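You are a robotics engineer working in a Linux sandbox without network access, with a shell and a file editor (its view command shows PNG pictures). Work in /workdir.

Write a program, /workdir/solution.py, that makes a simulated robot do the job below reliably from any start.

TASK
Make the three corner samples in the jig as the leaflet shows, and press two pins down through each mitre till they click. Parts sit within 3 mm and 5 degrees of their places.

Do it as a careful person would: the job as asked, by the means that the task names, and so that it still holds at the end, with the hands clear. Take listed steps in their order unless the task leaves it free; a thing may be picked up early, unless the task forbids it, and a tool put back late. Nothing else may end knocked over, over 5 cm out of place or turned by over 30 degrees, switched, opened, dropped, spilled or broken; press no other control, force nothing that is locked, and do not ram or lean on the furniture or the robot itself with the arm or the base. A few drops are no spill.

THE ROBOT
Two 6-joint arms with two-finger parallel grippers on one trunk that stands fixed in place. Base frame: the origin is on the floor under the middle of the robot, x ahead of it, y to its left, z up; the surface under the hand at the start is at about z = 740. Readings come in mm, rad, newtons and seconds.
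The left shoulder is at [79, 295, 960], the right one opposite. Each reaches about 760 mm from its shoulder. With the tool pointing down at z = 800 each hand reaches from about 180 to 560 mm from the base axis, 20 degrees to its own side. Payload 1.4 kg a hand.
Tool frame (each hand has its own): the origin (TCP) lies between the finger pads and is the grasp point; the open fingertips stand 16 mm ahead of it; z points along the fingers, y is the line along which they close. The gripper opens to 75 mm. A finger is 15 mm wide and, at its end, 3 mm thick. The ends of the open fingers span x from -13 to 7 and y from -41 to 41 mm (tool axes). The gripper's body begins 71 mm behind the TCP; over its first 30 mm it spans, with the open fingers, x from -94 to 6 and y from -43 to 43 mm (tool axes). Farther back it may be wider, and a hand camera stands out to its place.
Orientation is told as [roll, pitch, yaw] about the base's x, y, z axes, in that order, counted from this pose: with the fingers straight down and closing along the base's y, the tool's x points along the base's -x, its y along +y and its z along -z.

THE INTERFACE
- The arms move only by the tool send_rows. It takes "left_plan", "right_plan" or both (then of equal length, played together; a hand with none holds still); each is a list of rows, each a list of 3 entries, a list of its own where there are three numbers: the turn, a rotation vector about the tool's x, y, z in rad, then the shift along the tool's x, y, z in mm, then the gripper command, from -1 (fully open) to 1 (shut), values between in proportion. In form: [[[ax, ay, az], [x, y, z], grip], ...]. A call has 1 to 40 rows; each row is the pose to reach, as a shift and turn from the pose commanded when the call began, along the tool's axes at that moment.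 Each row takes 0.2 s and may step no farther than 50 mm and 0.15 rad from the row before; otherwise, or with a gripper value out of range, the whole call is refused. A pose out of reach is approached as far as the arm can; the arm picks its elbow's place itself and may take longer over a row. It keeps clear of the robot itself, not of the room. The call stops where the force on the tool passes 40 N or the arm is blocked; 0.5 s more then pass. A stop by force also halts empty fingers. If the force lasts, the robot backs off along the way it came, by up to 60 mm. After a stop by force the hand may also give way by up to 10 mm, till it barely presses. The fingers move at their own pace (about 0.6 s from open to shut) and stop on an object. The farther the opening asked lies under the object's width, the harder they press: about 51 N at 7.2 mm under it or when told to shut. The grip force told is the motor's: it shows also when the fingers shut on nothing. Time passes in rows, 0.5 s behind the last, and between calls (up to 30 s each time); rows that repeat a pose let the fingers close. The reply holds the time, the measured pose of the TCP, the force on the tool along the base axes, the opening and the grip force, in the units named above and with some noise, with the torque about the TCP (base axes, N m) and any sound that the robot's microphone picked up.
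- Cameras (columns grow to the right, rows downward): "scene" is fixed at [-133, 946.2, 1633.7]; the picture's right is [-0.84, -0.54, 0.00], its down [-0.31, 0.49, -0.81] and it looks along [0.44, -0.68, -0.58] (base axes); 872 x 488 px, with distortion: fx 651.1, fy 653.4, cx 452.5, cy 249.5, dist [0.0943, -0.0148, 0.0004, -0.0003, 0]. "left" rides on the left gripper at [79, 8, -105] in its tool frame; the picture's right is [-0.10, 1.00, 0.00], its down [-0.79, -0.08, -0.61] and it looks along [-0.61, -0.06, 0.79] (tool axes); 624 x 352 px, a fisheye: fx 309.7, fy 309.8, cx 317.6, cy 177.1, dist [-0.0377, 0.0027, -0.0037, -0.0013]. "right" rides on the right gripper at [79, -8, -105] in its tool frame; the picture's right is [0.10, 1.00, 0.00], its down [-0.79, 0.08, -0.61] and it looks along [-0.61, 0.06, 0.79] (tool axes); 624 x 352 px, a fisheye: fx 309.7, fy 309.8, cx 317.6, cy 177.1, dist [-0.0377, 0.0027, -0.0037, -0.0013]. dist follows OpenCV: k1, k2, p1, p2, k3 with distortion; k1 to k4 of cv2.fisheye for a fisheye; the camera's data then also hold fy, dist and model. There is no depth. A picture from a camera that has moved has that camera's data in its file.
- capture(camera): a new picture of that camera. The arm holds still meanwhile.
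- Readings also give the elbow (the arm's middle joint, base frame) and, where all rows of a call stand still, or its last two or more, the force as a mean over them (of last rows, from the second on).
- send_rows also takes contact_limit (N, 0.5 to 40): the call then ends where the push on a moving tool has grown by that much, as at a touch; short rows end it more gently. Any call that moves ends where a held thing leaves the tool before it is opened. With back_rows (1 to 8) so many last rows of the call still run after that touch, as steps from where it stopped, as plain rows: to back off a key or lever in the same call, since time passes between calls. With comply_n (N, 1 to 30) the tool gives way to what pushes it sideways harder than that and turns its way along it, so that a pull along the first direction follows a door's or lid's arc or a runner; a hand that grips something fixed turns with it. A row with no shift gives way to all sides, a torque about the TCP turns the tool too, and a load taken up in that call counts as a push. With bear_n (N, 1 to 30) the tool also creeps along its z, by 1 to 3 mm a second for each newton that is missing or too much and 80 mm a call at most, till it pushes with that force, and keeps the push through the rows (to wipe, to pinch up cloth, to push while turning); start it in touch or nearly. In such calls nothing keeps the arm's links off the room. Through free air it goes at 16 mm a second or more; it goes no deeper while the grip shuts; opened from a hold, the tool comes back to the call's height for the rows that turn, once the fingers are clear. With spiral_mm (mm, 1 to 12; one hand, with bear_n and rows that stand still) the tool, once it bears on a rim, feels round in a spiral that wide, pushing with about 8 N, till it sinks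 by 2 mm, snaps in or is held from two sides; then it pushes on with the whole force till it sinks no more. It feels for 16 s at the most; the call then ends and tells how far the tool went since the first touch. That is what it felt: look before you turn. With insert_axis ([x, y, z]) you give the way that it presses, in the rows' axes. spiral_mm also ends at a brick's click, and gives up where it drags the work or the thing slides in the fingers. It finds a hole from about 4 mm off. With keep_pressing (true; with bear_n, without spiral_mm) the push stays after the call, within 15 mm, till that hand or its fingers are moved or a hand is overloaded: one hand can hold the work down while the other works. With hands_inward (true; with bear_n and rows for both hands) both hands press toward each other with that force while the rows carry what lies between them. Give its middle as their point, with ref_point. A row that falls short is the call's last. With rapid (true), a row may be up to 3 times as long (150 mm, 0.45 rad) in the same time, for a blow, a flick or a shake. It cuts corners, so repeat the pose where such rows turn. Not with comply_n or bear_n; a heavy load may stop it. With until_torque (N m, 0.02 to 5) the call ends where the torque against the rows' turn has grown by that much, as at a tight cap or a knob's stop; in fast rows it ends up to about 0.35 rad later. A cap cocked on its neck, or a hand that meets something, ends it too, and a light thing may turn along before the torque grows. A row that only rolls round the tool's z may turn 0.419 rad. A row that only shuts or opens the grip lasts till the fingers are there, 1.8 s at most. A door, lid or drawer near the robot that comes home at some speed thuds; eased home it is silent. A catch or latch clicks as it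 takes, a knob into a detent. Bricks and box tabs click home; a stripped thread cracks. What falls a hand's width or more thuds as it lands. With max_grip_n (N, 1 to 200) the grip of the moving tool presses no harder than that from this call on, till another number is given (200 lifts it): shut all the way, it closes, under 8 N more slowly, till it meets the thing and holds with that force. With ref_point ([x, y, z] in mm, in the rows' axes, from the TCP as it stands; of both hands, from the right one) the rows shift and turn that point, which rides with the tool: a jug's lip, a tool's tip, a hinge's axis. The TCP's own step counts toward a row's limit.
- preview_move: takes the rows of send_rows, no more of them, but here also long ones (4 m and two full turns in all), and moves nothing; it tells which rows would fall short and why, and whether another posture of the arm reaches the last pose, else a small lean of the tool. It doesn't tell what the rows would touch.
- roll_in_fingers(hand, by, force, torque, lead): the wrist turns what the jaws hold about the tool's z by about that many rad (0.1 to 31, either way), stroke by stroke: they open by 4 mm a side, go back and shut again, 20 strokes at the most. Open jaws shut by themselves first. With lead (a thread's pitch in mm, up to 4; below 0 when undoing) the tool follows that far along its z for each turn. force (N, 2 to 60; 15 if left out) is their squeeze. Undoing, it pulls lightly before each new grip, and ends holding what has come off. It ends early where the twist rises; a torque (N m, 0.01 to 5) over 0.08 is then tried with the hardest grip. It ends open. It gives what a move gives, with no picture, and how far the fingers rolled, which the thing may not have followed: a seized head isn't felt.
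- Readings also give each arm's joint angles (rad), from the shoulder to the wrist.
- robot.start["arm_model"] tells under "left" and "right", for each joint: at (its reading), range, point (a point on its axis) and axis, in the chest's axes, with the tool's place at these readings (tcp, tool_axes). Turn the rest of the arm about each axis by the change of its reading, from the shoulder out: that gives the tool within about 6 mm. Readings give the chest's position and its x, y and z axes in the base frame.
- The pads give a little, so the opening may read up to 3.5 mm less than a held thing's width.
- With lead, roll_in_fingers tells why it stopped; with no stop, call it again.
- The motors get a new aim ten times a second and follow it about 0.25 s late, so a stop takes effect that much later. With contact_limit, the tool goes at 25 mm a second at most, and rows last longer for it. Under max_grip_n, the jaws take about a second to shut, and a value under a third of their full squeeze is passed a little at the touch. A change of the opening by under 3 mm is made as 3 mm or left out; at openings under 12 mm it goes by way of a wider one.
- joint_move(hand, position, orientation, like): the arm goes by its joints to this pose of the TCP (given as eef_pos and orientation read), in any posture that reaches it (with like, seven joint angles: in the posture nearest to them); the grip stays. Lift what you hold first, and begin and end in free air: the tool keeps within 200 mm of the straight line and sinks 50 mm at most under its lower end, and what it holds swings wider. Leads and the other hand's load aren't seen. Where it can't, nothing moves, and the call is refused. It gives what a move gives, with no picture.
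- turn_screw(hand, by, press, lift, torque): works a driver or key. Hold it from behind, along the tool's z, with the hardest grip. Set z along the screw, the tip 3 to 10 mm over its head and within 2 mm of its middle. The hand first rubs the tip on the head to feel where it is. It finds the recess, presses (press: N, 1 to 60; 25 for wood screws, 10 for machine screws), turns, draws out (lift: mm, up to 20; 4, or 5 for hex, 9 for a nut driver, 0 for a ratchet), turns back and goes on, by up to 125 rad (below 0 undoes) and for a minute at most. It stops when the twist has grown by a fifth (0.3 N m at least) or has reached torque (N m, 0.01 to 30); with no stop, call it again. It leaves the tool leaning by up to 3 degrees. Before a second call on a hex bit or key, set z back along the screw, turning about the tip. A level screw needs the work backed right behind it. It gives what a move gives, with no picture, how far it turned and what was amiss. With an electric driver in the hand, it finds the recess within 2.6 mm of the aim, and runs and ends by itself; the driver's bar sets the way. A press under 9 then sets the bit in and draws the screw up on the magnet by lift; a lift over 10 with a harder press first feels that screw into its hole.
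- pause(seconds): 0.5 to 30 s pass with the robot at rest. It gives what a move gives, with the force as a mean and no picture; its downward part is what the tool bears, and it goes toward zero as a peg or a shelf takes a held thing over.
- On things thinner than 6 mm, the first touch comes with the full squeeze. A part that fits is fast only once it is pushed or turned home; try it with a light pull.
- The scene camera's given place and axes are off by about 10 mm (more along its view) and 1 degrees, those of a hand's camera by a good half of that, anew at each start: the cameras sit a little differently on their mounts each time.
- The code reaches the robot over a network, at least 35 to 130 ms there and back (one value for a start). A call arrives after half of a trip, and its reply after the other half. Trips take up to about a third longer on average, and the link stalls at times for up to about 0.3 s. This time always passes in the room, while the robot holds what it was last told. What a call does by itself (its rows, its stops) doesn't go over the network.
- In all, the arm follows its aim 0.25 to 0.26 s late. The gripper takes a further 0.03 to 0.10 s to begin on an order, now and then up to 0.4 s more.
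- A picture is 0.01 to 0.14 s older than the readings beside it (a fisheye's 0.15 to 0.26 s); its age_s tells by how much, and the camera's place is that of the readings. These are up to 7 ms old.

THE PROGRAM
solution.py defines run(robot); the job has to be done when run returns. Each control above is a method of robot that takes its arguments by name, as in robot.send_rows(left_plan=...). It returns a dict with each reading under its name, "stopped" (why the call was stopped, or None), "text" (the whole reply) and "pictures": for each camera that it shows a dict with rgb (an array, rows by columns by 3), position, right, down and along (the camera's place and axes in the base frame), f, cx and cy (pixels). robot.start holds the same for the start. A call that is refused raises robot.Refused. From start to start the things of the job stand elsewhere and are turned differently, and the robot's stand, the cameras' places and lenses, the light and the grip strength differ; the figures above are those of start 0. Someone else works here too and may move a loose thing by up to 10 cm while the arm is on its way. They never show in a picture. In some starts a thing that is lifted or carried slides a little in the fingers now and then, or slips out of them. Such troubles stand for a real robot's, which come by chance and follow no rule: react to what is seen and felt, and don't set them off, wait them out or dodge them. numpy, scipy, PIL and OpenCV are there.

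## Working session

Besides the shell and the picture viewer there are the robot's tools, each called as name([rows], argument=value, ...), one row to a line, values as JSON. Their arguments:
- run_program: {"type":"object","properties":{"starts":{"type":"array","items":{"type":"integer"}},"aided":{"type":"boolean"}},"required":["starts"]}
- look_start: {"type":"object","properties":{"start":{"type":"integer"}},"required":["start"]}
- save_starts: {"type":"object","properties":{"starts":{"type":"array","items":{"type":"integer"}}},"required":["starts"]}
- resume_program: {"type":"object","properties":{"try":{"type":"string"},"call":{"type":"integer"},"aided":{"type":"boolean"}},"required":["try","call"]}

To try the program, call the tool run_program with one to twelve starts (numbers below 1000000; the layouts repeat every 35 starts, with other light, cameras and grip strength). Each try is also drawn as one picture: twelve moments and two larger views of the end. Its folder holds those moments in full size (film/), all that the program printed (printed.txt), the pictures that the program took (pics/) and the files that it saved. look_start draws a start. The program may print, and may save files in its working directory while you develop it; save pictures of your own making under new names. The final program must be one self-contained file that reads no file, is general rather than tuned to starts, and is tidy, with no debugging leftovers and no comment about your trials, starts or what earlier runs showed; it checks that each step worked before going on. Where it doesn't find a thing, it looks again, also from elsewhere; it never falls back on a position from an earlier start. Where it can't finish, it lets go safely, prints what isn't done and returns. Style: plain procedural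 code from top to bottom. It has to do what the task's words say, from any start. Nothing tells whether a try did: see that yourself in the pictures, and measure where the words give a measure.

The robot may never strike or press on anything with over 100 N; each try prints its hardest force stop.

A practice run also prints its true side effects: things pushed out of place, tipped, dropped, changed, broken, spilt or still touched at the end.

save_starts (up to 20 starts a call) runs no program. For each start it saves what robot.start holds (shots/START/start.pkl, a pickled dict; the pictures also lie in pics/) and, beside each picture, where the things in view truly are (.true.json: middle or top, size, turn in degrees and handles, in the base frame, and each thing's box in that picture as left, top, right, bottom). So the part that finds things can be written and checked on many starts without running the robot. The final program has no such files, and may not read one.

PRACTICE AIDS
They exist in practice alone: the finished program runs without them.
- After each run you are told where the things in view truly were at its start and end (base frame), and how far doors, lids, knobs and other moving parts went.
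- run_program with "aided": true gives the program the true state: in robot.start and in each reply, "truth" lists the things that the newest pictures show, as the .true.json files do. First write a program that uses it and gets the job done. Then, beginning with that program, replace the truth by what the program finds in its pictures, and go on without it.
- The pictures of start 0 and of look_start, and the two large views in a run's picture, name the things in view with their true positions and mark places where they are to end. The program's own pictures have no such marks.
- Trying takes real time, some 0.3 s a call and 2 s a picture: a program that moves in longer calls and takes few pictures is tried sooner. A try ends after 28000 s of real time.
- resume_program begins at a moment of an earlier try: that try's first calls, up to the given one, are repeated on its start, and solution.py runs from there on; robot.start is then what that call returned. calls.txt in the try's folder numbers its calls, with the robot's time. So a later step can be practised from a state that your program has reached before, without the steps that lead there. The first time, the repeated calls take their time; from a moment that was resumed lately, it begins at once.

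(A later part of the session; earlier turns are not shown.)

```bash
cd /workdir && cat src/d_arm.py && cat exp/e22.py && cat dev/hooks.py
```

```text
# ---------------------------------------------------------------- where the hands truly are

ERROR_SPREAD = np.r_[0.05, [0.03] * 5, 30, 30, 10, [0.015] * 2, 0.002, 0.002, 0.02, 0.02, [3] * 3, [0.01] * 3, [0.008] * 6,
                     0.001, 0.0005, 0.0003, 0.0005, 0.0005, 0.0005]
LOCAL_SPREAD = np.array([0.6, 0.6, 0.6, 0.002, 0.002, 0.002])
PICTURE_SPREAD = np.array([0.2, 0.2, 0.2, 0.0007, 0.0007, 0.0007])


def error_terms(hand, q, play):
    """How joint offsets, the stand, sag, the tool's seat, gearing and play each would displace the tool."""
    T, points, _ = chain(hand, q)
    J, R, zero = jacobian(hand, q), T[:3, :3], np.zeros((3, 3))
    stand = np.block([[np.eye(3), np.cross(np.eye(3), T[:3, 3] - points[0]).T], [zero, np.eye(3)]])
    return np.hstack([J, stand[:, :5], (J * gravity_torques(hand, q))[:, 1:5], np.block([[R, zero], [zero, R]]),
                      J * (q - [0, 0.5, 1.5, 1, 1.57, 0]), J * play]) * ERROR_SPREAD


def error_links(arm, q, terms):
    """Covariance between the error at q and the errors seen so far."""
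    near = np.exp(-0.5 * (norm(arm['seen q'] - q) / 0.4) ** 2)
    return terms @ arm['seen terms'].T + np.kron(near, np.diag(LOCAL_SPREAD ** 2))


def learn_error(hand, T, noise):
    """Takes in that the tool was seen at T with this covariance (base axes)."""
    arm = S[hand]
    arm['seen'].append((arm['q'], error_terms(hand, arm['q'], arm['play']), offset(S['board'] @ T, forward(hand, arm['q'])), noise))
    if len(arm['seen']) > 60:
        apart = norm(arm['seen q'][:, None] - arm['seen q']) + np.tril(np.full((60, 60), np.inf))
        del arm['seen'][apart[:-8].min(1).argmin()]
    arm['seen q'], arm['seen terms'] = np.array([s[0] for s in arm['seen']]), np.vstack([s[1] for s in arm['seen']])
    K = np.vstack([error_links(arm, q, terms) for q, terms, _, _ in arm['seen']])
    for k, seen in enumerate(arm['seen']):
        K[6 * k:6 * k + 6, 6 * k:6 * k + 6] += seen[3] + np.diag(PICTURE_SPREAD ** 2)
    arm['seen inverse'] = np.linalg.inv(K)
    arm['seen weights'] = arm['seen inverse'] @ np.concatenate([s[2] for s in arm['seen']])
    arm['stand'] = shift(-(arm['seen weights'] @ arm['seen terms'] * ERROR_SPREAD)[6:9]) @ S['board']


def error_at(hand, q, play=0.0):
    arm = S[hand]
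    return error_links(arm, q, error_terms(hand, q, play)) @ arm['seen weights'] if arm['seen'] else np.zeros(6)


def error_doubt(hand):
    """Covariance of the tool's present true pose (base axes)."""
    arm = S[hand]
    terms = error_terms(hand, arm['q'], arm['play'])
    doubt = terms @ terms.T + np.diag(LOCAL_SPREAD ** 2 + PICTURE_SPREAD ** 2)
    if arm['seen']:
        links = error_links(arm, arm['q'], terms)
        doubt -= links @ arm['seen inverse'] @ links.T
    return doubt


def tool_at(hand, q, play=0.0):
    return inv(S['board']) @ nudged(forward(hand, q), error_at(hand, q, play))


def tool_now(hand):
    return tool_at(hand, S[hand]['q'], S[hand]['play'])


def joints_toward(hand, T):
    """The joint readings at which the tool truly is at T, be they in range or not."""
    goal = S['board'] @ T
    q = inverse(hand, goal)
    for _ in range(3 if q[2] < 0.9 else 2):
        q = inverse(hand, nudged(goal, -error_at(hand, q)))
    return q


def joints_for(hand, T):
    q = joints_toward(hand, T)
    return q if joint_margins(q).min() > 0.03 else None


def world_items():
    items = [(S['board body'], EYE), (S['jig body'], S['jig'])]
    return items + [(leg['body'], leg['pose']) for leg in S['legs'] if leg['pose'] is not None]


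def carried_items(hand, T):
    arm = S[hand]
    return hand_items(T, arm['gap']) + ([(arm['holds']['body'], T @ arm['grasp'])] if arm['holds'] else [])


def seen_from(camera, items):
    view = inv(camera)
    return [(body, view @ T) for body, T in items]


def blueness(picture):
    """About 1 where the picture has the board's colour, about -1 elsewhere."""
    logs = np.log(picture['soft'] + 10)
    blue = logs[..., 2] - logs[..., 1]
    return np.clip((blue - np.percentile(blue[logs.mean(2) > 4], 93) + 0.14) / 0.06, -1, 1).astype(np.float32)


def align_roughly(picture, camera, own, span):
    """Turns the camera till the board's blue lies where the picture is blue."""
    uv = grid(np.arange(6, 620, 7.0), np.arange(4, 350, 7.0))
    rays = pixel_rays(picture, uv)
    free = in_frame(picture, uv) & (cast(own, rays)[1] < 0)
    rays, seen = rays[free], sample(blueness(picture), uv[free])
    rows, columns = np.arange(-60, 410, 4.0), np.arange(-60, 690, 4.0)
    wide = pixel_rays(picture, grid(rows, columns)[:, ::-1])
    for reach, n in ((span, 11), (span / 4, 7)):
        due = cast(seen_from(camera, world_items()), wide)[2] == MATERIAL['blue']
        due = cv2.GaussianBlur(2 * due.reshape(len(rows), -1).astype(np.float32) - 1, (0, 0), 0.8)
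        turns = grid(*[np.linspace(-reach, reach, n)] * 3)
        scores = [(sample(due, (project(picture, rays @ rot_vec(w).T) + 60) / 4) * seen).mean() - 0.3 * w @ w for w in turns]
        camera = camera @ pose(rot_vec(turns[np.argmax(scores)]))
    return camera


def listen(reply):
    S['clicked'] |= 'snap' in reply['text']
    return reply


def capture(camera):
    return prepared(listen(S['robot'].capture(camera=camera))['pictures'][camera])


def locate(hand, picture, strained=False):
    """Finds the camera's true pose from the board and the jig, and learns the error of an unstrained arm from it."""
    arm = S[hand]
    mount, expected = arm['mount'], tool_now(hand)
    picture['own'] = own = seen_from(mount, carried_items(hand, EYE))
    axes = np.kron(np.eye(2), (S['board'] @ expected)[:3, :3])
    doubt = axes.T @ error_doubt(hand) @ axes + np.diag([2, 2, 2, 0.004, 0.004, 0.004]) ** 2 * strained
    blur = np.sqrt(np.trace(doubt[:3, :3]) / 200 ** 2 + np.trace(doubt[3:, 3:])) * picture['f']
    world = world_items()

    def views(T):
        return [(picture, seen_from(T @ mount, world) + own, (0, 1))]

    best = None
    for span in (0, 0.11) if blur < 10 else (0.11, 0.2):
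        if span:
            start = align_roughly(picture, expected @ mount, own, span) @ inv(mount)
            fit = refine(start, views, firmness(15, 15, 15, 0.05, 0.05, 0.05), (20, 10, 6, 3))
        else:
            fit = refine(expected, views, np.linalg.inv(9 * doubt), (10, 5, 3) if blur > 2.5 else (5, 3))
        if best is None or fit['score'] > best['score'] + 0.05:
            best = fit
        if best['score'] > 0.42 or best['due'] < 25:
            break
    picture['located'] = best['score'] > 0.36 and best['due'] > 25
    if picture['located'] and not strained:
        learn_error(hand, best['pose'], axes @ np.linalg.inv(best['gained'] / 8 + firmness(50, 50, 50, 0.2, 0.2, 0.2)) @ axes.T)
    picture['fit'], picture['hand'] = best, hand
    picture['tool'] = best['pose'] if picture['located'] else expected
    picture['pose'] = picture['tool'] @ mount
    return picture


def look(hand, strained=False):
    return locate(hand, capture(hand), strained)


def find_mount(hand, picture):
    """How the camera truly sits on its gripper, from the fingers' outlines in its picture."""
    def views(mount):
        return [(picture, seen_from(mount, hand_items(EYE, S[hand]['gap'])), (0, 1))]

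    told, fits = inv(forward(hand, S[hand]['q'])) @ picture['told'], []
    for step in sorted(grid([0, -6, 6], [0, -5, 5], [0, -6, 6]).tolist(), key=np.linalg.norm):
        fits.append(refine(shift(step) @ told, views, firmness(3.5, 3.5, 6.5, 0.006, 0.006, 0.006), (30, 16, 8, 4, 3)))
        if fits[-1]['score'] > 0.44:
            break
    return max(fits, key=lambda fit: fit['score'])['pose']


def find_board(pictures):
    """The board's pose in the base frame, roughly, from where the hands' cameras see its blue and its wood."""
    spots, seen = [], []
    for hand, picture in pictures.items():
        uv = grid(np.arange(6, 620, 9.0), np.arange(4, 350, 9.0))
        rays = pixel_rays(picture, uv)
        down = rays @ picture['told'][:3, :3].T
        use = in_frame(picture, uv) & (down[:, 2] < -0.35)
        use &= cast(seen_from(S[hand]['mount'], hand_items(EYE, S[hand]['gap'])), rays)[1] < 0
        eye = picture['told'][:3, 3]
        spots.append((eye + down[use] * (755 - eye[2]) / down[use, 2:])[:, :2])
        logs = np.log(sample(picture['soft'], uv[use]) + 10)
        seen.append(np.c_[sample(blueness(picture), uv[use]), np.clip((logs[:, 0] - logs[:, 2] - 0.3) / 0.15, 0, 1)])
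    spots, seen = np.vstack(spots), np.vstack(seen)
    cells = grid(np.arange(-500, 501, 5.0), np.arange(-700, 701, 5.0), [3.0])
    wood = np.any([((cells > low) & (cells < high)).all(1) for body in (S['board body'], S['jig body'])
                   for low, high in zip(body['low'], body['high'])], 0)
    blue = (np.abs(cells[:, :2]) < [165, 430]).all(1) & ~wood
    behind_jig = (np.abs(cells[:, :2] - [160, 0]) < [60, 230]).all(1)
    due = np.c_[np.where(blue, 1, -1), np.where(wood, 3, -3 * blue)] * ~behind_jig[:, None]
    due = cv2.GaussianBlur(due.reshape(201, 281, 2).astype(np.float32), (0, 0), 1.5)
    best = np.array([480.0, 0.0, 0.0])
    for reach, counts in (((220, 360, 0.3), (23, 31, 7)), ((24, 30, 0.06), (7, 7, 7))):
        tries = best + grid(*[np.linspace(-r, r, n) for r, n in zip(reach, counts)])
        scores = [(sample(due, (((spots - (x, y)) @ rot_z(yaw)[:2, :2] + (500, 700)) / 5)[:, ::-1]) * seen).sum()
                  for x, y, yaw in tries]
        best = tries[np.argmax(scores)]
    return pose(rot_z(best[2]), (best[0], best[1], 749))


# ---------------------------------------------------------------- moving the arms

STIFFNESS = np.array([80.0, 80.0, 80.0, 11.0, 11.0, 11.0])  # N m per rad
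PLAY = np.array([33, 7, 1, 5, 13, 5]) * 1e-4  # a motor turns this far to either side before its link follows
LEAST_SLIP = np.array([0.002, 0.005, 0.005, 0.005, 0.004, 0.004])
SLIP_SPREAD = np.array([0.0014, 0.003, 0.004, 0.0035, 0.0022, 0.0023])


def friction_lead(hand, ways, q=None):
    """How far each joint's aim has to lead for the joint to slide one way (1 or -1), or to rest at ease (0)."""
    load = abs(gravity_torques(hand, S[hand]['q'] if q is None else q)[1])
    return np.array([0, -2, -2, 0, 0, 0]) * 1e-3 + ways * np.array([8, 5.5 + 1.1 * load, 8, 10.3, 11, 7.2]) * 1e-3


def take_readings(reply):
    S['reply'] = listen(reply)
    for hand in HANDS:
        arm = S[hand]
        T = pose(Rotation.from_euler('xyz', reply[hand + '_orientation']).as_matrix() @ DOWN, reply[hand + '_eef_pos'])
        q = np.delete(reply[hand + '_joint angles'], 2)
        scale = np.array([1 / 0.08] * 3 + [1 / 0.0004] * 3)  # the pose is told more finely than the joints are
        A = np.vstack([jacobian(hand, q) * scale[:, None], np.eye(6) / 0.0005])
        q = q + np.linalg.lstsq(A, np.r_[offset(T, forward(hand, q)) * scale, np.zeros(6)], rcond=None)[0]
        arm['q'] = np.clip(arm.get('q', q), q - PLAY, q + PLAY)
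        arm['play'] = (q - arm['q']) / PLAY
        if arm.get('gap', 75) > 1:
            arm['shut at'] = arm['q']
        arm['gap'] = reply[hand + '_finger_gap']
        arm['force'] = np.array(reply.get(hand + '_mean force') or reply[hand + '_ft_force'])
        arm.setdefault('aim', arm['q'])


def rows_for(hand, aims):
    back, grip = inv(forward(hand, S[hand]['aim'])), 1 - S[hand]['opening'] / 37.5
    steps = [untwist(back @ forward(hand, q)) for q in aims]
    return [[step[3:].tolist(), step[:3].tolist(), grip] for step in steps]


def send(hand, aims, **options):
    """Sends joint aims, one a row where they lie near enough together. Tells whether all of them ran."""
    aims = np.clip(aims, JOINT_LOW - [0, 0, 0.1, 0, 0, 0], JOINT_HIGH)
    aims = [q for a, b in zip([S[hand]['aim'], *aims], aims) for q in between(hand, a, b, 45, 0.14)]
    for k in range(0, len(aims), 40):
        part = aims[k:k + 40]
        reply = S['robot'].send_rows(**{hand + '_plan': rows_for(hand, part)}, **options)
        S[hand]['aim'] = part[-1]
        take_readings(reply)
        if reply['stopped'] or 'short' in reply['text'] or 'out of reach' in reply['text']:
            note('  STOP', hand, reply['stopped'], extra(), tool_now(hand)[:3, 3])
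            S[hand].update(aim=S[hand]['q'], stopped=True)
            return False
    return True


def between(hand, a, b, step, turn=0.11):
    """Evenly spaced joint angles after a, up to b."""
    probes = [forward(hand, q) for q in np.linspace(a, b, 5)]
    moves = np.array([offset(y, x) for x, y in zip(probes, probes[1:])])
    n = int(np.ceil(4 * max(norm(moves[:, :3]).max() / step, norm(moves[:, 3:]).max() / turn, 1e-6)))
    return list(np.linspace(a, b, n + 1)[1:])


def follow(hand, path, extra=0.0):
    """Runs through joint angles, with each joint's aim leading by its friction's lag, and comes to rest."""
    arm = S[hand]
    lead, last, aims = friction_lead(hand, 0), arm['q'], []
    for q in path:
        moving = np.abs(q - last) > 0.0015
        lead = np.where(moving, friction_lead(hand, np.sign(q - last), q), lead)
        last = np.where(moving, q, last)
        aims.append(last + lead + extra)
    return send(hand, aims + aims[-1:])


def jump(hand, q):
    """Goes to joint angles by the robot's own joint move."""
    T = forward(hand, q)
    try:
        reply = S['robot'].joint_move(hand=hand, position=T[:3, 3].tolist(), like=np.insert(q, 2, 0).tolist(),
                                      orientation=Rotation.from_matrix(T[:3, :3] @ DOWN).as_euler('xyz').tolist())
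    except S['robot'].Refused:
        note('  REFUSED', sys.exc_info()[1])
        send(hand, [q])
        return
    take_readings(reply)
    note('  STOP jump', hand, reply['stopped']) if reply['stopped'] else None
    S[hand].update(aim=S[hand]['q'] if reply['stopped'] else q, stopped=bool(reply['stopped']))


def ease(hand):
    """Takes the strain off all joints."""
    send(hand, [S[hand]['q'] + friction_lead(hand, 0)])


def rest(hand):
    """Eases an arm in free air. Rows only add to the last aim, so their errors add up; a joint move sets the aim anew."""
    jump(hand, S[hand]['q'] + friction_lead(hand, 0))


def set_gap(hand, opening, **options):
    S[hand]['opening'] = opening
    return send(hand, [S[hand]['aim']] * 4, **options)


def line(hand, goal, step=10.0):
    """Joint angles along the straight way from the tool's present pose to the goal; None if part is out of reach."""
    start = tool_now(hand)
    way = offset(goal, start)
    n = int(np.ceil(max(norm(way[:3]) / step, norm(way[3:]) / 0.06, 1e-6)))
    path = [joints_for(hand, nudged(start, way * k / n)) for k in range(1, n + 1)]
    return None if any(q is None for q in path) else path


def board_jacobian(hand, point):
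    return np.kron(np.eye(2), S['board'][:3, :3].T) @ jacobian(hand, S[hand]['q'], point)


def settle(hand, goal, point, within, tries, slope=UP):
    """Brings a point of the tool to where it is with the tool at goal, within (across the slope, in height, in turn).

    The joints stick and slip, so each try moves only those that promise most and leaves the others at ease.
    """
    arm, urge, metric = S[hand], np.zeros(6), np.eye(6)
    metric[:2, 2] = -slope[:2]
    metric /= np.repeat(within, (2, 1, 3))[:, None]
    choices = grid(*[(False, True)] * 6)[1:]
    for _ in range(tries):
        miss = metric @ offset(goal @ shift(point), tool_now(hand) @ shift(point))
        if max(norm(miss[:2]), abs(miss[2]), norm(miss[3:])) < 1:
            break
        J = metric @ board_jacobian(hand, point)
        steps = np.linalg.solve((J.T @ J) * choices[:, None] * choices[..., None] + np.eye(6), ((J.T @ miss) * choices)[..., None])[..., 0]
        steps = np.sign(steps) * np.maximum(np.abs(steps), LEAST_SLIP) * choices
        step = steps[np.argmin(norm(miss - steps @ J.T) ** 2 + choices @ (norm(J.T) * SLIP_SPREAD) ** 2)]
        before = arm['q']
        urge = np.where(urge * step > 0, urge, 0)
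        send(hand, [before + step + friction_lead(hand, np.sign(step)) + urge])
        urge = np.where((arm['q'] - before) * step < 0.35 * step ** 2, urge + np.sign(step) * 0.6 * LEAST_SLIP, 0)


def begin(robot):
    S.clear()
    S.update(robot=robot, jig=EYE, leaflet=shift((215, 0, 0)), pins=list(PIN_PLACES), seeking=True, pinned=[],
             failed=[], clicked=False)
    build_models()
    S['legs'] = [{'kind': kind, 'colour': colour, 'body': S['leg body'][kind, colour], 'pose': None, 'seated': False,
                  'last seen': None} for kind in LEG_AXES for colour in LEG_COLOURS]
    S['holes'] = {(colour, k): np.array([JIG_X, STATION_Y[colour] + y, SAMPLE_TOP])
                  for k, y in enumerate(HOLES_Y) for colour in LEG_COLOURS}
    for hand in HANDS:
        S[hand] = {'seen': [], 'holds': None, 'opening': 75.0, 'stopped': False}
    take_readings(robot.start)
    pictures = {hand: prepared(robot.start['pictures'][hand]) for hand in HANDS}
    for hand, picture in pictures.items():
        S[hand]['mount'], S[hand]['lens'] = find_mount(hand, picture), picture
        S[hand]['open view'] = open_view(hand)
    S['board'] = find_board(pictures)
    for hand, picture in pictures.items():
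        locate(hand, picture)
# lets pins go at various places, takes them up again and stands them
_obstacles=obstacles
def obstacles(without=None):
    legs=S['legs']; S['legs']=legs+[dict(l,pose=seat(l)) for l in legs]
    try: return _obstacles(without)
    finally: S['legs']=legs
def run(robot):
    start_dev(robot); begin(robot); survey()
    rng=np.random.default_rng(int(abs(robot.start['left_eef_pos'][0]*1e3+robot.start['right_eef_pos'][1]*10)))
    from_left = sorted(S['holes'], key=lambda name: -S['holes'][name][1]); res=[]
    try:
      for k in rng.permutation([0,5,2])[:3]:
        name=from_left[k]; plan=plan_pin(k,name); DEV['hole']=name
        if plan is None or S['reply']['clock']>520: continue
        hand,pitch,pick_yaw,yaw=plan; park(OTHER[hand])
        pin=take_pin(hand,k,pick_yaw,pitch)
        if not pin: continue
        f=rng.uniform(0,0.8); a=PIN_PLACES[k]+(0,0,50); b=S['holes'][name]+(0,0,20); at=a+f*(b-a); at[2]+=30*np.sin(f*np.pi)
        move_to(hand,tool_pose(at,yaw,pitch)@shift(-pin['tip'])); set_gap(hand,14.0); set_gap(hand,0.0)
        note('DROP',k,at,hand,'pitch %.2f'%pitch,'t %.0f'%S['reply']['clock'])
        pin=recover_pin(hand,PIN_PLACES[k][1],pitch); res.append(int(bool(pin)))
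        if pin:
            R=tool_pose(UP,pick_yaw,pitch)[:3,:3]; before=pin['tip'].copy()
            inspect_pin(hand,pin,R,PIN_PLACES[k][1])
            note('RESULT',S[hand]['gap'],'head',pin['head'],'tip',before,'->',pin['tip'],loose_truth(None,DEV['T'],pin),'t %.0f'%S['reply']['clock'])
            R=upright_turn(hand,pin,name,pick_yaw,pitch); move_to(hand,pose(R,(-20,PIN_PLACES[k][1],60))@shift(-pin['tip'])); look(hand)
            note('UPRIGHT',loose_truth(None,DEV['T'],pin))
            move_to(hand,tool_pose((-130,330*SIDE[hand]*0.7,20),0,0.2)); set_gap(hand,14.0)
    finally:
        save_state(); _print(res,'t %.0f'%S['reply']['clock'],'pics',DEV['n'])
import pickle,time,sys
cv2.setNumThreads(1)
np.set_printoptions(precision=2,suppress=True,linewidth=200)
DEV=dict(n=0)
_locate=locate
def locate(hand,picture,strained=False):
    t=time.process_time(); e=tool_now(hand); p=_locate(hand,picture,strained); DEV['n']+=1; DEV['T']=p['tool']; x=offset(p['tool'],e)
    d={k:v for k,v in p.items() if k not in('soft','own')}; a=S[hand]
    pickle.dump(dict(pic=d,hand=hand,tag=DEV.get('tag',''),gap=a['gap'],mount=a['mount'],q=a['q'],holds=a['holds'] and (a['holds'].get('kind'),a['holds'].get('colour')),grasp=a.get('grasp'),board=S['board'],jig=S['jig'],
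        legs=[(l['kind'],l['colour'],l['pose']) for l in S['legs']],truth=DEV.get('truth')),open('c%03d.pkl'%DEV['n'],'wb'))
    if DEV.get('v',1): print('  pic',DEV['n'],hand[0],'%.2f %d'%(p['fit']['score'],p['fit']['due']),x[:3],x[3:]*1e3,'%.1fs'%(time.process_time()-t))
    return p
def capture(camera):
    r=listen(S['robot'].capture(camera=camera)); DEV['truth']=r.get('truth'); return prepared(r['pictures'][camera])
def deg(T): return Rotation.from_matrix(T[:3,:3]).as_euler('xyz',degrees=True)
def go(hand,T,step=35):
    q=joints_for(hand,T); ok=follow(hand,between(hand,S[hand]['q'],q,step))
    if not ok: print('GO',S['reply']['stopped'],S['reply']['text'][:200])
def extra(): return ' | '.join(l for l in S['reply']['text'].split('\n') if not l.startswith(('left_','right_','chest','clock','left joints','right joints')))
_print=print
def print(*a,**k):
    with open('log.txt','a') as f: _print(*a,**k,file=f)
def resumed(robot,path):
    S.clear(); S.update(pickle.load(open('/workdir/runs/'+path+'/S.pkl','rb'))); S['robot']=robot; S['reply']=robot.start; build_models()
    for l in S['legs']: l['body']=S['leg body'][l['kind'],l['colour']]
def save_state():
    pickle.dump({k:v for k,v in S.items() if k not in('robot','reply')},open('S.pkl','wb'))
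def pin_truth(name):
    if not DEV.get('aided'): return ''
    h=np.array([JIG_X,STATION_Y[name[0]]+HOLES_Y[name[1]],SAMPLE_TOP]); ps=[(apply(DEV['B'],t['centre'])-h+(0,0,12.5),t['tilt']) for t in DEV['truth'] or [] if t['name']=='corner pin']
    ps=[p for p in ps if norm(p[0][:2])<6]
    return '| '+' '.join('%s t%d'%(p.round(1),t) for p,t in ps)
note=print
def mm(x): return np.round(x*[1,1,1,1e3,1e3,1e3],1)
def describe(leg,m):
    T=tools_at(m['from'],m['grasp']); G=tools_at(m['to'],m['grasp'])
    return '%s n%d c%.1f w%.0f skew%.1f from %s %s to %s %s %s'%(m['hand'],m['moves'],m['cost'],m['width'],m['from']['cost'],T[:3,3].round(),T[:3,2],G[:3,3].round(),G[:3,2],'seat%.1f'%m['to']['cost'] if 'seat' in m['to'] else 'rest')
exec(open('/workdir/dev/truth.py').read())
def peek(hand):
    if DEV.get('aided'): DEV['truth']=S['robot'].capture(camera=hand).get('truth')
def legtruth(hand,leg=None):
    if not DEV.get('aided'): return ''
    if hand: peek(hand)
    leg=DEV['leg']=leg or S[hand]['holds'] or DEV['leg']; B=DEV['B']; at=held_pose(hand)[:3,3] if leg['pose'] is None else leg['pose'][:3,3]
    ts=[t for t in DEV['truth'] if leg['kind'] in t['name']]
    if not ts: return 'unseen'
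    t=min(ts,key=lambda t:norm(apply(B,t['centre'])-at)); j=[u for u in DEV['truth'] if 'jig' in u['name']]
    return '| true %s y%d t%d %s'%((apply(B,t['centre'])-seat(leg)[:3,3]-(-.4,0,.5)).round().astype(int),t['yaw']+90,t['tilt'],' '.join('JIG %s %d'%((apply(B,u['centre'])-(60,0,49)).round().astype(int),u['tilt']) for u in j if u['tilt'] or norm(apply(B,u['centre'])[:2]-(60,0))>1.5))
def start_dev(robot):
    DEV['v']=0; th=robot.start.get('truth')
    if th: DEV.update(aided=True,B=inv(truth_board(th)))
_send=send; DEV['sends']=[]
def send(hand,aims,**k):
    a=S[hand]; before=(a['aim'].copy(),a['q'].copy()); ok=_send(hand,aims,**k)
    DEV['sends'].append((hand,sys._getframe(1).f_code.co_name,len(aims),*before,a['aim'].copy(),a['q'].copy(),DEV['n'],DEV.get('tag'),a['force'])); return ok
def save_sends(): pickle.dump(DEV['sends'],open('sends.pkl','wb'))

DEV['hole']=('red',0)
def loose_truth(found=None,tool=None,pin=None):
    if not DEV.get('aided'): return ''
    at=found['head']+12.5*found['shank'] if found else apply(tool,(pin['head']+pin['tip'])/2) if pin else DEV['T'][:3,3]
    ts=[(apply(DEV['B'],t['centre']),t) for t in DEV['truth'] or [] if t['name']=='corner pin']
    if not ts: return '| unseen'
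    c,t=min(ts,key=lambda x:norm(x[0]-at)); way=found['shank'] if found else tool[:3,:3]@unit(pin['tip']-pin['head']) if pin else UP
    return '| true %s t%d d %s along %.1f est t%.0f'%(c.round(1),t['tilt'],(at-c).round(1),(at-c)@way,np.degrees(np.arccos(-way[2])))
```

```bash
cd /workdir && grep -v "aimed\|found\|take" runs/041_start310/log.txt | sed -E 's/ +/ /g; s/\[ /[/g; s/array//g' | cut -c1-190; grep -i "stop" runs/041_start310/calls.txt | head
```

```text
DROP 5 [-18.46 -96.9 121. ] right pitch 0.20 t 108
 seek 45 20 0.77 [-20.97 -97.29 1.2 ] [-0.8 0.59 0.06] | true [-30. -90. 1.] t87 d [-1. 0.1 0.9] along 0.9 est t93
 refit 22 0.80 [-20.69 -97.59 0.55] [-0.8 0.59 0.05] 23.0 0.02 0.04 | true [-30. -90. 1.] t87 d [-0.7 -0.2 0.2] along 0.5 est t93
 fallen (([-39.55, -83.62, 1.83]), ([0.8 , -0.59, -0.05])) (0.5, ([4.5 , -2.5 , 14.49]), ([0.37, -0.13, -0.92]), ([0.33, 0.94, 0. ]))
 refit 23 0.77 [-39.88 -83.15 1.9 ] [0.8 -0.6 -0.06] 1.5 0.05 0.00 | true [-30. -90. 1.] t87 d [0.1 -0.6 0.2] along 0.5 est t87
 down 27 [1.48 0.52 1.04] [4.5 -2.5 14.49] [-1.2 -0.8 5.1] | true [-30. -90. 1.] t87 d [0.9 -1.2 0.1] along 1.5 est t87
 STOP right stopped in row 2 (right hand): the force on the tool passed its limit at 80 N (the readings are from after the stop); the commanded pose is now the measured one stops so far: 1, 
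 shut 0.0 [5.99 -0. 14.97] [-0.87 -0.26 0.43]
 seek 45 30 0.70 [-21.24 -75.75 0.53] [-0.94 0.35 0.06] | true [-32. -72. 1.] t87 d [-0.9 0.6 0.2] along 1.1 est t93
 refit 32 0.73 [-21.26 -75.96 0.53] [-0.93 0.35 0.05] 2.5 0.04 0.02 | true [-32. -72. 1.] t87 d [-0.9 0.5 0.2] along 1.0 est t93
 fallen (([-23.12, -75.25, 0.64]), ([-0.93, 0.35, 0.05])) (0.5, ([4.5, 0. , 14.9]), ([0.42, 0.01, -0.91]), ([0.35, 0.92, 0.17]))
 refit 33 0.73 [-21.67 -76.24 0.62] [-0.92 0.38 0.05] -0.5 0.07 0.00 | true [-32. -72. 1.] t87 d [-1.2 0.5 0.2] along 1.3 est t93
 down 36 [1.25 -0.31 1.93] [4.5 0. 14.9] [-2.3 -1.3 6.7] | true [-32. -72. 1.] t87 d [-0.3 0.2 0.2] along 0.3 est t93
 shut 0.0 [6.42 -0. 16.13] [0.9 0.06 -0.43]
 seek 45 39 0.73 [-20.95 -75.04 0.59] [-0.96 0.29 0.02] | true [-33. -72. 1.] t87 d [0.1 0.5 -0.1] along 0.1 est t91
 refit 41 0.73 [-21.42 -75.4 0.46] [-0.95 0.3 0.03] 1.5 0.08 0.00 | true [-33. -72. 1.] t87 d [-0.3 0.4 -0.2] along 0.4 est t92
 fallen (([-46.19, -67.54, 1.23]), ([0.95, -0.3 , -0.03])) (9, ([4.5 , 0. , 15.15]), ([0.47, -0.08, -0.88]), ([0.16, 0.99, 0. ]))
 refit 42 0.72 [-43.78 -68.59 1.96] [0.95 -0.29 -0.06] -3.5 0.01 0.00 | true [-33. -72. 1.] t87 d [1.2 -0.2 0.2] along 1.2 est t87
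 down 45 [1.29 0.31 1.03] [4.5 0. 15.15] [-3.6 0.2 5.9] | true [-33. -72. 1.] t87 d [-2.7 0.9 0.5] along -2.8 est t87
 shut 0.4 [6.06 -0. 15.46] [-0.84 -0.13 0.53]
 seek 45 48 0.79 [-19.53 -68.97 1.23] [0.98 -0.18 0.01] | true [-7. -71. 1.] t87 d [-0.2 -0.2 0.3] along -0.2 est t90
 refit 50 0.85 [-19.28 -69.04 0.7 ] [0.98 -0.19 0.02] 1.5 0.33 0.07 | true [-7. -71. 1.] t87 d [-0. -0.4 -0. ] along 0.1 est t91
 fallen (([-18.3 , -69.23, 0.72]), ([0.98, -0.19, 0.02])) (0.5, ([4.5 , 0. , 14.62]), ([0.47, -0.09, -0.88]), ([0.19, 0.98, 0. ]))
 refit 51 0.84 [-19.01 -69.63 1.35] [0.99 -0.16 -0.01] 1.0 0.71 0.00 | true [-7. -71. 1.] t87 d [0.3 -0.6 0.2] along 0.4 est t89
 down 54 [0.86 0.39 1.05] [4.5 0. 14.62] [-1.9 0.5 5.4] | true [-6. -71. 1.] t87 d [-0.2 -0.7 0.2] along -0.1 est t89
 shut 2.7 [5.7 -0. 15.16] [-0.87 -0.01 0.49]
 swing 55 lie -1.05 first -0.20 last 0.30 | true [-85. -98. 29.] t46 d [-0.6 -1.4 22.2] along 22.2 est t180
 swung 56 [-94.52 -101.43 18.37] lean -0.88 2.7 [-0.2 0.2 0.1] | true [-83. -100. 14.] t67 d [-1.9 -1.6 -3.6] along 0.9 est t50
 tip 57 [-9.21 -2.08] 1
 tip 58 [-9.22 -2.1 ] 1
RESULT 2.7 head [5.7 -0. 15.16] tip [-9.44 -0.3 35.05] -> [-9.44 -0.3 35.05] | true [-88. -111. 92.] t66 d [-1.4 -1.1 -3.9] along 1.4 est t49 t 378
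UPRIGHT | true [-27. -100. 73.] t58 d [-2.2 -1.8 -3.6] along 1.0 est t42
DROP 2 [-1.33 31.21 132.51] right pitch 0.30 t 413
 seek 45 65 0.82 [-37.38 38.85 1.54] [0.97 -0.24 -0.01] | true [-25. 35. 1.] t87 d [-0.2 0.9 0.4] along -0.5 est t89
 refit 67 0.87 [-37.1 38.94 0.54] [0.97 -0.25 0.03] 2.0 0.13 0.02 | true [-25. 35. 1.] t87 d [-0. 0.8 -0.1] along -0.2 est t92
 fallen (([-35.65, 38.56, 0.58]), ([0.97, -0.25, 0.03])) (0.5, ([4.5 , 0. , 14.49]), ([0.38, -0.1 , -0.92]), ([0.25, 0.97, 0. ]))
 refit 68 0.86 [-37.19 38.21 0.53] [0.98 -0.21 0.03] 3.5 0.06 0.00 | true [-25. 35. 1.] t87 d [0. 0.5 -0.1] along -0.1 est t92
 down 71 [0.46 0.57 1.15] [4.5 0. 14.49] [-0.5 -0.1 4.5] | true [-25. 35. 1.] t87 d [2.9 -0.1 -0.1] along 2.9 est t92
 shut 2.7 [5.16 -0. 15.43] [-0.92 0.14 0.37]
 swing 72 lie -1.19 first -0.20 last 0.40 | true [-89. 21. 29.] t53 d [0.9 -1. 19.9] along 19.9 est t180
 swung 73 [-73.7 20.42 23.39] lean -0.06 2.7 [1.1 0.7 -1.2] | true [-64. 21. 23.] t86 d [-9. 1.2 -12. ] along 11.5 est t9
 tip 74 [-13.75 -3.95] 1
 tip 75 [-5.58 7.58] 1
RESULT 2.7 head [5.16 -0. 15.43] tip [13.54 3.48 38.73] -> [13.54 3.48 38.73] | true [-67. 6. 104.] t80 d [-10.2 -1.3 -10.5] along 11.0 est t8 t 492
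UPRIGHT | true [-11. 21. 83.] t83 d [-9.1 -1.5 -11.3] along 11.3 est t3
DROP 0 [-33.58 114.92 106.48] left pitch 0.30 t 530
 seek 45 82 0.69 [-41.44 118.73 1.21] [-0.88 0.48 0.03] | true [-51. 125. 1.] t87 d [-1.4 -0.3 0.5] along 1.1 est t92
 refit 84 0.86 [-41.33 119.29 0.5 ] [-0.88 0.48 0.06] 23.0 0.11 0.20 | true [-51. 125. 1.] t87 d [-1.3 0.3 0.2] along 1.3 est t93
 fallen (([-61.92, 130.54, 1.82]), ([0.88, -0.48, -0.06])) (0.5, ([2.9 , 0. , 14.51]), ([0.17, -0.1 , -0.98]), ([0.48, 0.88, 0. ]))
 refit 85 0.88 [-62.05 130.54 1.76] [0.88 -0.47 -0.05] 0.5 0.54 0.00 | true [-51. 125. 1.] t87 d [-0. -0.3 0.2] along 0.1 est t87
 down 89 [0.23 -0.28 1.14] [2.9 0. 14.51] [-1.7 1.1 3. ] | true [-51. 125. 1.] t87 d [-0. -0.3 0.2] along 0.1 est t87
 shut 2.7 [3.45 0. 15.56] [-0.97 -0.05 0.25]
 swing 90 lie -1.32 first -0.20 last 0.40 | true [-87. 99. 30.] t64 d [-3.7 0.7 18.8] along 18.8 est t180
 swung 91 [-73.42 100.15 21.83] lean -0.05 2.7 [1.1 -0.6 -0.2] | true [-62. 99. 24.] t96 d [-10.8 0.5 -14.6] along 14.1 est t4
 tip 92 [-4.07 1.82] 1
 tip 93 [-13.26 -6.52] 3
RESULT 2.7 head [3.45 0. 15.56] tip [11.98 -1.23 39.03] -> [11.98 -1.23 39.03] | true [-52. 117. 108.] t91 d [-10.1 7.6 -13.7] along 14.2 est t4 t 625
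UPRIGHT | true [-10. 94. 85.] t93 d [-9.4 6.8 -13.5] along 13.5 est t3
```

```bash
cd /workdir && for s in 283 287 288; do echo == $s; grep -v "aimed\|found\|take\| tip \|UPRIGHT" runs/041_start$s/log.txt | sed -E 's/ +/ /g; s/\[ /[/g; s/array//g; s/ along [-0-9.]+ est t[0-9]+//' | cut -c1-150; done
```

```text
== 283
DROP 0 [6.94 137.8 135.95] left pitch 0.70 t 128
 seek 45 20 0.80 [4.58 135.9 0.58] [-0.32 -0.95 0.05] | true [1. 125. 1.] t87 d [-0.4 -0.9 0.2]
 refit 22 0.89 [4.66 136.27 1.2 ] [-0.32 -0.95 0.04] 24.0 0.06 0.97 | true [1. 125. 1.] t87 d [-0.3 -0.6 0.7]
 fallen (([-3.1 , 113.06, 2.16]), ([0.32, 0.95, -0.04])) (0.5, ([0.3, 0. , 14.9]), ([0.31, -0.1 , -0.95]), ([-0.9 , 0.3 , -0.32]))
 refit 23 0.91 [-3.1 113.73 1.99] [0.33 0.94 -0.03] 0.0 1.33 0.00 | true [1. 125. 1.] t87 d [0.1 0.5 0.6]
 down 27 [0.6 -0.73 2.32] [0.3 0. 14.9] [-1.3 0.3 3.4] | true [1. 125. 1.] t87 d [-0.1 0. 0.6]
 shut 0.0 [-0.29 0. 16.84] [-1. -0.06 0.03]
 seek 45 30 0.74 [1.51 111.69 2.01] [0.24 0.97 -0.03] | true [5. 124. 1.] t87 d [-0.5 -0.2 0.6]
 refit 32 0.88 [1.54 111.48 2.6 ] [0.22 0.97 -0.06] 0.5 0.23 0.06 | true [5. 124. 1.] t87 d [-0.7 -0.4 0.9]
 fallen (([7.08, 135.82, 1.19]), ([-0.22, -0.97, 0.06])) (0.5, ([0.3, 0. , 14.9]), ([0.32, -0.02, -0.95]), ([-0.94, 0.07, -0.32]))
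 refit 33 0.91 [7.91 134.86 1.19] [-0.27 -0.96 0.03] 2.0 0.11 0.00 | true [5. 124. 1.] t87 d [-0.4 -1.2 0.6]
 down 44 [5.52 -3.38 9.84] [0.3 0. 14.9] [0. 0.1 2.9] | true [5. 124. 1.] t87 d [-0.8 -2.6 0.6]
 shut 0.0 [-1.57 0. 22.66] [0.99 0.06 -0.1 ]
 seek 45 47 0.76 [7.4 135.26 0.48] [-0.24 -0.97 0.06] | true [5. 124. 1.] t87 d [-0.6 -0.9 0.2]
 refit 49 0.89 [7.44 134.77 1.21] [-0.25 -0.97 0.05] 22.5 0.14 0.44 | true [5. 124. 1.] t87 d [-0.7 -1.3 0.9]
 fallen (([1.6 , 112.56, 2.41]), ([0.25, 0.97, -0.05])) (0.5, ([1.6, -2.5, 14.9]), ([0.29, -0.18, -0.94]), ([0.91, -0.24, 0.32]))
 refit 50 0.92 [1.07 112.03 2.62] [0.27 0.96 -0.06] 1.5 0.90 0.00 | true [5. 124. 1.] t87 d [-0.6 0.1 0.9]
 down 53 [0.29 -0.41 1.63] [1.6 -2.5 14.9] [-2.9 1.7 3.3] | true [5. 124. 1.] t87 d [-0.3 1. 0.9]
 shut 0.0 [2.02 -0. 16.29] [1. -0.06 -0.04]
 seek 45 56 0.66 [10.85 133.96 1.19] [-0.1 -0.99 0.03] | true [-60. 20. 12.] t2 d [69.6 101.5 -10.5]
 refit 58 0.76 [10.81 133.94 1.07] [-0.1 -0.99 0.04] 23.0 0.01 0.13 | true [11. 123. 1.] t87 d [-1.4 -1.5 0.6]
 fallen (([10.96, 135.43, 1.01]), ([-0.1 , -0.99, 0.04])) None
DROP 2 [-23.11 27.05 116.93] right pitch 0.50 t 489
 seek 45 64 0.68 [-40.7 49.69 1.41] [0.63 -0.77 -0.02] | true [11. 123. 1.] t87 d [-43.8 -83. 0.2]
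 refit 66 0.84 [-40.69 50.59 2.1 ] [0.6 -0.8 -0.04] 0.5 0.16 0.10 | true [-33. 40. 1.] t87 d [-0.2 0.6 0.7]
 fallen (([-40.69, 50.59, 2.1 ]), ([0.6 , -0.8 , -0.04])) (9, ([0.3, 2.5, 14.3]), ([0., -0., -1.]), ([-0.94, -0.34, 0. ]))
 refit 67 0.88 [-40.29 50.46 2.11] [0.59 -0.81 -0.04] 0.5 0.17 0.00 | true [-33. 40. 1.] t87 d [0.1 0.4 0.7]
 down 70 [0.47 0.42 0.58] [0.3 2.5 14.3] [0.3 0.4 3.1] | true [-33. 41. 1.] t87 d [0.1 -0.6 0.7]
 shut 0.0 [0.49 0. 14.88] [0.98 -0.2 0.03]
 seek 45 73 0.79 [-26.11 32.2 1.2 ] [-0.29 0.96 0.05] | true [-29. 43. 1.] t87 d [-0.7 1.2 0.8]
 refit 75 0.86 [-26.62 31.85 1.2 ] [-0.24 0.97 0.06] 23.5 0.09 0.22 | true [-29. 43. 1.] t87 d [-0.6 1. 1. ]
 fallen (([-32.34, 55.11, 2.65]), ([0.24, -0.97, -0.06])) (0.5, ([0.3 , 0. , 13.83]), ([-0., 0., -1.]), ([0.97, 0.24, 0. ]))
 refit 76 0.89 [-32.38 54.88 2.27] [0.25 -0.97 -0.04] 1.5 0.33 0.00 | true [-29. 43. 1.] t87 d [-0.3 -0.2 0.7]
 down 80 [-1.15 -0.66 0.44] [0.3 0. 13.83] [-1.8 -1. 4. ] | true [-29. 43. 1.] t87 d [-0. -1.2 0.7]
 shut 2.6 [0.79 0. 14.24] [-0.99 0.1 0.04]
 swing 81 lie -1.53 first -0.20 last 0.60 | true [-92. 20. 24.] t75 d [-7. -0.5 16.8]
 swung 82 [-73.56 19.32 22.3 ] lean -0.05 2.6 [1.3 0.4 -1.4] | true [-64. 19. 28.] t123 d [-8.9 1.6 -18.1]
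== 287
DROP 2 [-0.3 31.4 133.01] left pitch 0.40 t 111
 seek 45 20 0.52 [14.57 48.2 13.56] [-0.6 -0.63 -0.5 ] | true [7. 40. 7.] t56 d [0. 0.4 0.4]
 refit 22 0.71 [15.24 48.63 15.43] [-0.58 -0.59 -0.57] 3.0 0.17 0.03 | true [7. 40. 7.] t56 d [1. 1.3 1.3]
 fallen (([13.79, 47.16, 14. ]), ([-0.58, -0.59, -0.57])) (0.5, ([-1. , 0. , 13.26]), ([0.19, -0.05, -0.98]), ([0.7 , -0.69, 0.17]))
 refit 23 0.73 [15.02 48.67 15.46] [-0.56 -0.6 -0.57] 3.0 0.15 0.00 | true [7. 40. 7.] t56 d [1. 1.2 1.3]
 down 27 [0.72 -0.6 1.84] [-1. 0. 13.26] [-2.7 1.3 3.2] | true [8. 40. 7.] t56 d [-1.4 -0.3 -0.1]
 shut 2.6 [-1.32 -0. 14.92] [-0.88 -0.02 0.48]
 swing 28 lie -1.07 first -0.30 last 0.50 | true [-60. 60. 12.] t2 d [-31.3 -39.8 41.6]
 swung 29 [-94.79 22.3 12.16] lean -1.07 2.6 [-2. -1.7 -0.4] | true [-60. 60. 12.] t2 d [-23.8 -38.1 -5.8]
DROP 5 [25.98 -93.57 138.81] right pitch 0.40 t 252
 seek 45 38 0.80 [8.92 -105.76 2.04] [-0.71 -0.7 -0.03] | true [0. -115. 1.] t87 d [-0. 0.5 0.6]
 refit 40 0.84 [9.07 -106. 2.04] [-0.73 -0.68 -0.03] 1.0 0.18 0.11 | true [0. -115. 1.] t87 d [-0.1 0.5 0.6]
 fallen (([8.7 , -106.34, 2.02]), ([-0.73, -0.68, -0.03])) (9, ([4.5, 2.5, 15.4]), ([0.51, 0.28, -0.81]), ([-0.67, 0.72, -0.17]))
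 refit 41 0.85 [9.25 -106.33 2.25] [-0.75 -0.66 -0.04] 0.5 0.30 0.00 | true [0. -115. 1.] t87 d [-0.1 0.4 0.7]
 down 52 [0.14 0.74 4.87] [4.5 2.5 15.4] [-2.2 -0.6 5.5] | true [0. -115. 1.] t87 d [-0.1 0.4 0.7]
 shut 0.0 [7.74 0. 19.09] [0.85 0.05 -0.53]
 seek 45 55 0.81 [9.18 -106.13 1.93] [-0.73 -0.68 -0.06] | true [0. -115. 1.] t87 d [0.1 0.3 0.2]
 refit 57 0.87 [9.37 -106.34 1.92] [-0.74 -0.68 -0.06] 1.0 0.20 0.04 | true [0. -115. 1.] t87 d [0.2 0.2 0.2]
 fallen (([9. , -106.68, 1.89]), ([-0.74, -0.68, -0.06])) (9, ([4.5, 2.5, 15.4]), ([0.55, 0.2 , -0.81]), ([-0.55, 0.82, -0.17]))
 refit 58 0.88 [9.49 -106.46 1.87] [-0.74 -0.67 -0.06] 1.0 0.20 0.00 | true [0. -115. 1.] t87 d [0.2 0.2 0.2]
 down 66 [1.46 1.03 5.33] [4.5 2.5 15.4] [-2. -2.2 4.4] | true [0. -115. 1.] t87 d [-0.2 -0.1 0.2]
 shut 0.0 [8.97 0. 18.69] [0.86 -0.12 -0.5 ]
 seek 45 69 0.82 [9.1 -106.12 1.82] [-0.75 -0.66 -0.05] | true [0. -115. 1.] t87 d [-0.2 0.6 0.2]
 refit 71 0.86 [9.09 -106.21 1.95] [-0.74 -0.66 -0.06] 1.0 0.22 0.07 | true [0. -115. 1.] t87 d [-0.2 0.5 0.2]
 fallen (([8.72, -106.54, 1.92]), ([-0.74, -0.66, -0.06])) (9, ([4.5, 2.5, 15.4]), ([0.51, 0.27, -0.81]), ([-0.66, 0.74, -0.17]))
 refit 72 0.87 [8.82 -105.79 2.29] [-0.73 -0.68 -0.07] 1.0 0.23 0.00 | true [0. -115. 1.] t87 d [-0.3 0.7 0.4]
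 down 83 [-0.75 -0.17 2.07] [4.5 2.5 15.4] [-1.7 -0.9 6.1] | true [0. -115. 1.] t87 d [-0.7 0.4 0.3]
 shut 0.0 [5.14 0. 17.51] [0.86 0.01 -0.5 ]
 seek 45 86 0.80 [-5.34 -125.95 0.68] [0.79 0.62 0.05] | true [5. -119. 1.] t87 d [-0.5 0.8 0.4]
 refit 88 0.82 [-5.19 -126. 0.52] [0.77 0.63 0.09] 3.0 0.12 0.09 | true [5. -119. 1.] t87 d [-0.5 0.8 0.6]
 fallen (([-3.25, -124.43, 0.75]), ([0.77, 0.63, 0.09])) (0.5, ([4.5, 2.5, 14.9]), ([0.53, 0.25, -0.81]), ([-0.62, 0.77, -0.17]))
 refit 89 0.82 [-5.18 -125.97 0.48] [0.77 0.63 0.09] 2.5 0.16 0.00 | true [5. -119. 1.] t87 d [-0.5 0.8 0.7]
 down 92 [0.69 0.45 2.03] [4.5 2.5 14.9] [-1.9 -1.1 4.1] | true [5. -119. 1.] t87 d [1.1 2.1 0.8]
 shut 0.0 [6.26 0. 16.09] [-0.87 -0.08 0.48]
 seek 45 95 0.80 [-3.65 -128.71 0.66] [0.7 0.71 0.05] | true [5. -120. 1.] t87 d [0.1 0.2 0.2]
 refit 97 0.83 [-3.94 -128.98 1.22] [0.71 0.7 -0. ] 2.5 0.18 0.03 | true [5. -120. 1.] t87 d [-0.1 -0.2 0.2]
 fallen (([15.23, -109.96, 1.1 ]), ([-0.71, -0.7 , 0. ])) (17, ([4.5, -2.5, 15.4]), ([0.52, 0.38, -0.76]), ([-0.59, 0.81, 0. ]))
 refit 98 0.81 [13.34 -111.97 2.06] [-0.71 -0.7 -0.06] -2.5 0.16 0.00 | true [5. -120. 1.] t87 d [-0.6 -0.7 0.3]
 down 101 [1.86 0.92 4.99] [4.5 -2.5 15.4] [-3.8 -1.2 6.9] | true [5. -120. 1.] t87 d [1.6 1.4 0.5]
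 shut 0.0 [9.25 -0. 17.87] [0.8 -0.06 -0.6 ]
 seek 45 104 0.76 [12.84 -111.86 1.48] [-0.7 -0.71 -0.02] | true [5. -120. 1.] t87 d [-0.9 -0.8 0.2]
 refit 106 0.82 [13.01 -111.57 1.88] [-0.69 -0.72 -0.05] -3.0 0.03 0.03 | true [5. -120. 1.] t87 d [-0.7 -0.6 0.2]
 fallen (([15.44, -109.06, 2.07]), ([-0.69, -0.72, -0.05])) (17, ([4.5, 0. , 15.4]), ([0.56, 0.31, -0.76]), ([-0.48, 0.88, 0. ]))
 refit 107 0.83 [12.81 -112.12 2.03] [-0.7 -0.71 -0.06] -3.0 0.11 0.00 | true [5. -120. 1.] t87 d [-0.9 -1.1 0.3]
 down 118 [0.73 0.34 5.28] [4.5 0. 15.4] [-3.1 -1. 6. ] | true [6. -120. 1.] t87 d [0.5 1.4 0.5]
 shut 0.0 [8.52 0. 18.91] [0.78 -0.27 -0.57]
 seek 45 121 0.81 [-3.99 -129.14 0.5 ] [0.7 0.71 0.06] | true [6. -120. 1.] t87 d [-1.2 -0.2 0.2]
 refit 123 0.86 [-4.32 -129.11 0.51] [0.73 0.68 0.03] 3.0 0.08 0.07 | true [6. -120. 1.] t87 d [-1.1 -0.6 -0.1]
 fallen (([-2.48, -127.42, 0.58]), ([0.73, 0.68, 0.03])) (0.5, ([4.5, 2.5, 14.9]), ([0.51, 0.28, -0.81]), ([-0.67, 0.72, -0.17]))
 refit 124 0.85 [-4.27 -129.32 0.55] [0.73 0.68 0.02] 3.0 0.17 0.00 | true [6. -120. 1.] t87 d [-1.1 -0.8 -0.2]
 down 127 [0.33 0.41 1.88] [4.5 2.5 14.9] [-2. -1.7 3.2] | true [6. -120. 1.] t87 d [0.7 0.9 -0.2]
 shut 0.0 [5.99 0. 16.15] [-0.84 0.01 0.55]
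 seek 45 130 0.80 [-0.74 -130.07 1.21] [0.6 0.8 -0.01] | true [7. -121. 1.] t87 d [-0.3 1. 0. ]
 refit 132 0.83 [-0.17 -129.86 0.51] [0.58 0.81 0.07] 28.5 0.01 0.07 | true [7. -121. 1.] t87 d [0. 1.3 0.4]
 fallen (([16.55, -106.26, 2.64]), ([-0.58, -0.81, -0.07])) None
== 288
DROP 5 [-13.79 -96.55 124.71] right pitch 0.50 t 120
 seek 45 20 0.78 [-22.02 -132.02 1.88] [0.23 0.97 -0.05] | true [-19. -120. 1.] t87 d [-0.2 0.1 0.2]
 refit 22 0.85 [-22.12 -131.95 2.18] [0.23 0.97 -0.04] 0.5 0.60 0.08 | true [-19. -120. 1.] t87 d [-0.2 0.2 0.7]
 fallen (([-22.12, -131.95, 2.18]), ([0.23, 0.97, -0.04])) (0.5, ([2.9 , 0. , 14.51]), ([0.05, 0.19, -0.98]), ([-0.97, 0.23, 0. ]))
 refit 23 0.88 [-21.87 -131.92 2.18] [0.21 0.98 -0.04] 1.0 0.83 0.00 | true [-19. -120. 1.] t87 d [-0.2 0.3 0.7]
 down 26 [0.35 0.16 1.26] [2.9 0. 14.51] [-2.4 -1.6 2.6] | true [-19. -119. 1.] t87 d [-0.1 -0.2 0.7]
 shut 2.6 [3.35 0. 15.71] [-0.97 -0.09 0.24]
 swing 27 lie -1.33 first -0.20 last 0.60 | true [-90. -99. 27.] t66 d [-4.1 -0.6 19.4]
 swung 28 [-75.16 -100.36 21.66] lean -0.13 2.6 [0.6 0.9 -0.5] | true [-64. -100. 26.] t111 d [-9.6 -1.5 -16.7]
DROP 2 [19.77 35.24 138.61] left pitch 0.30 t 251
 seek 45 37 0.62 [3.89 76.46 1.88] [0.31 -0.95 -0.06] | true [-60. -20. 12.] t2 d [67.8 84.6 -10.8]
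 refit 39 0.72 [3.67 76.17 2.31] [0.33 -0.94 -0.07] 1.5 0.11 0.02 | true [8. 63. 1.] t87 d [-0.3 1.4 0.4]
 fallen (([3.99, 75.23, 2.24]), ([0.33, -0.94, -0.07])) (0.5, ([0.3, 0. , 14.9]), ([0.32, 0.01, -0.95]), ([0.95, 0.03, 0.32]))
 refit 40 0.73 [3.7 75.99 2.45] [0.32 -0.95 -0.05] 1.0 0.18 0.00 | true [8. 63. 1.] t87 d [-0.3 1.1 0.8]
 down 43 [0.81 -0.81 2.69] [0.3 0. 14.9] [-1.6 0.3 3.5] | true [8. 63. 1.] t87 d [-0.2 0.7 0.8]
 shut 0.0 [0.99 -0. 17.21] [-0.93 0.35 0.14]
 seek 45 46 0.53 [5.4 76.63 1.2 ] [0.33 -0.94 -0.03] | true [10. 63. 1.] t87 d [-0.4 1.8 -0.1]
 refit 48 0.60 [4.28 77.95 2.63] [0.38 -0.92 -0.12] 3.5 0.03 0.01 | true [10. 63. 1.] t87 d [-0.9 3.5 0.1]
 fallen (([15.03, 52.32, -0.78]), ([-0.38, 0.92, 0.12])) None
DROP 0 [3.08 135.63 134.52] left pitch 0.20 t 407
 seek 45 54 0.77 [0. 131.75 0.52] [-0.4 -0.91 0.06] | true [-5. 121. 1.] t87 d [-0. -0.7 0.2]
 refit 56 0.82 [-0.43 131.89 1.2 ] [-0.38 -0.92 0.03] 24.0 0.14 0.22 | true [-5. 121. 1.] t87 d [-0.2 -0.6 0.6]
 fallen (([-9.82, 109.27, 1.95]), ([0.38, 0.92, -0.03])) (0.5, ([0.3 , 2.5 , 13.83]), ([0., 0., -1.]), ([0.92, -0.38, 0. ]))
 refit 57 0.88 [-9.61 109.88 1.94] [0.4 0.92 -0.03] 1.0 0.33 0.00 | true [-5. 121. 1.] t87 d [0.3 0.3 0.6]
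 down 60 [0.5 -0.1 0.91] [0.3 2.5 13.83] [-0.7 1. 3.2] | true [-5. 121. 1.] t87 d [0.5 0.8 0.6]
 shut 2.6 [0.16 0. 14.74] [1. -0.04 0.03]
 swing 61 lie 1.54 first 0.70 last 0.20 | true [-34. 99. 31.] t48 d [-0. 0.3 19.4]
 swung 62 [-47.71 100.73 22.55] lean -0.06 2.6 [-0.7 0.3 -0.2] | true [-59. 101. 20.] t77 d [12.1 -0.8 -9.9]
```

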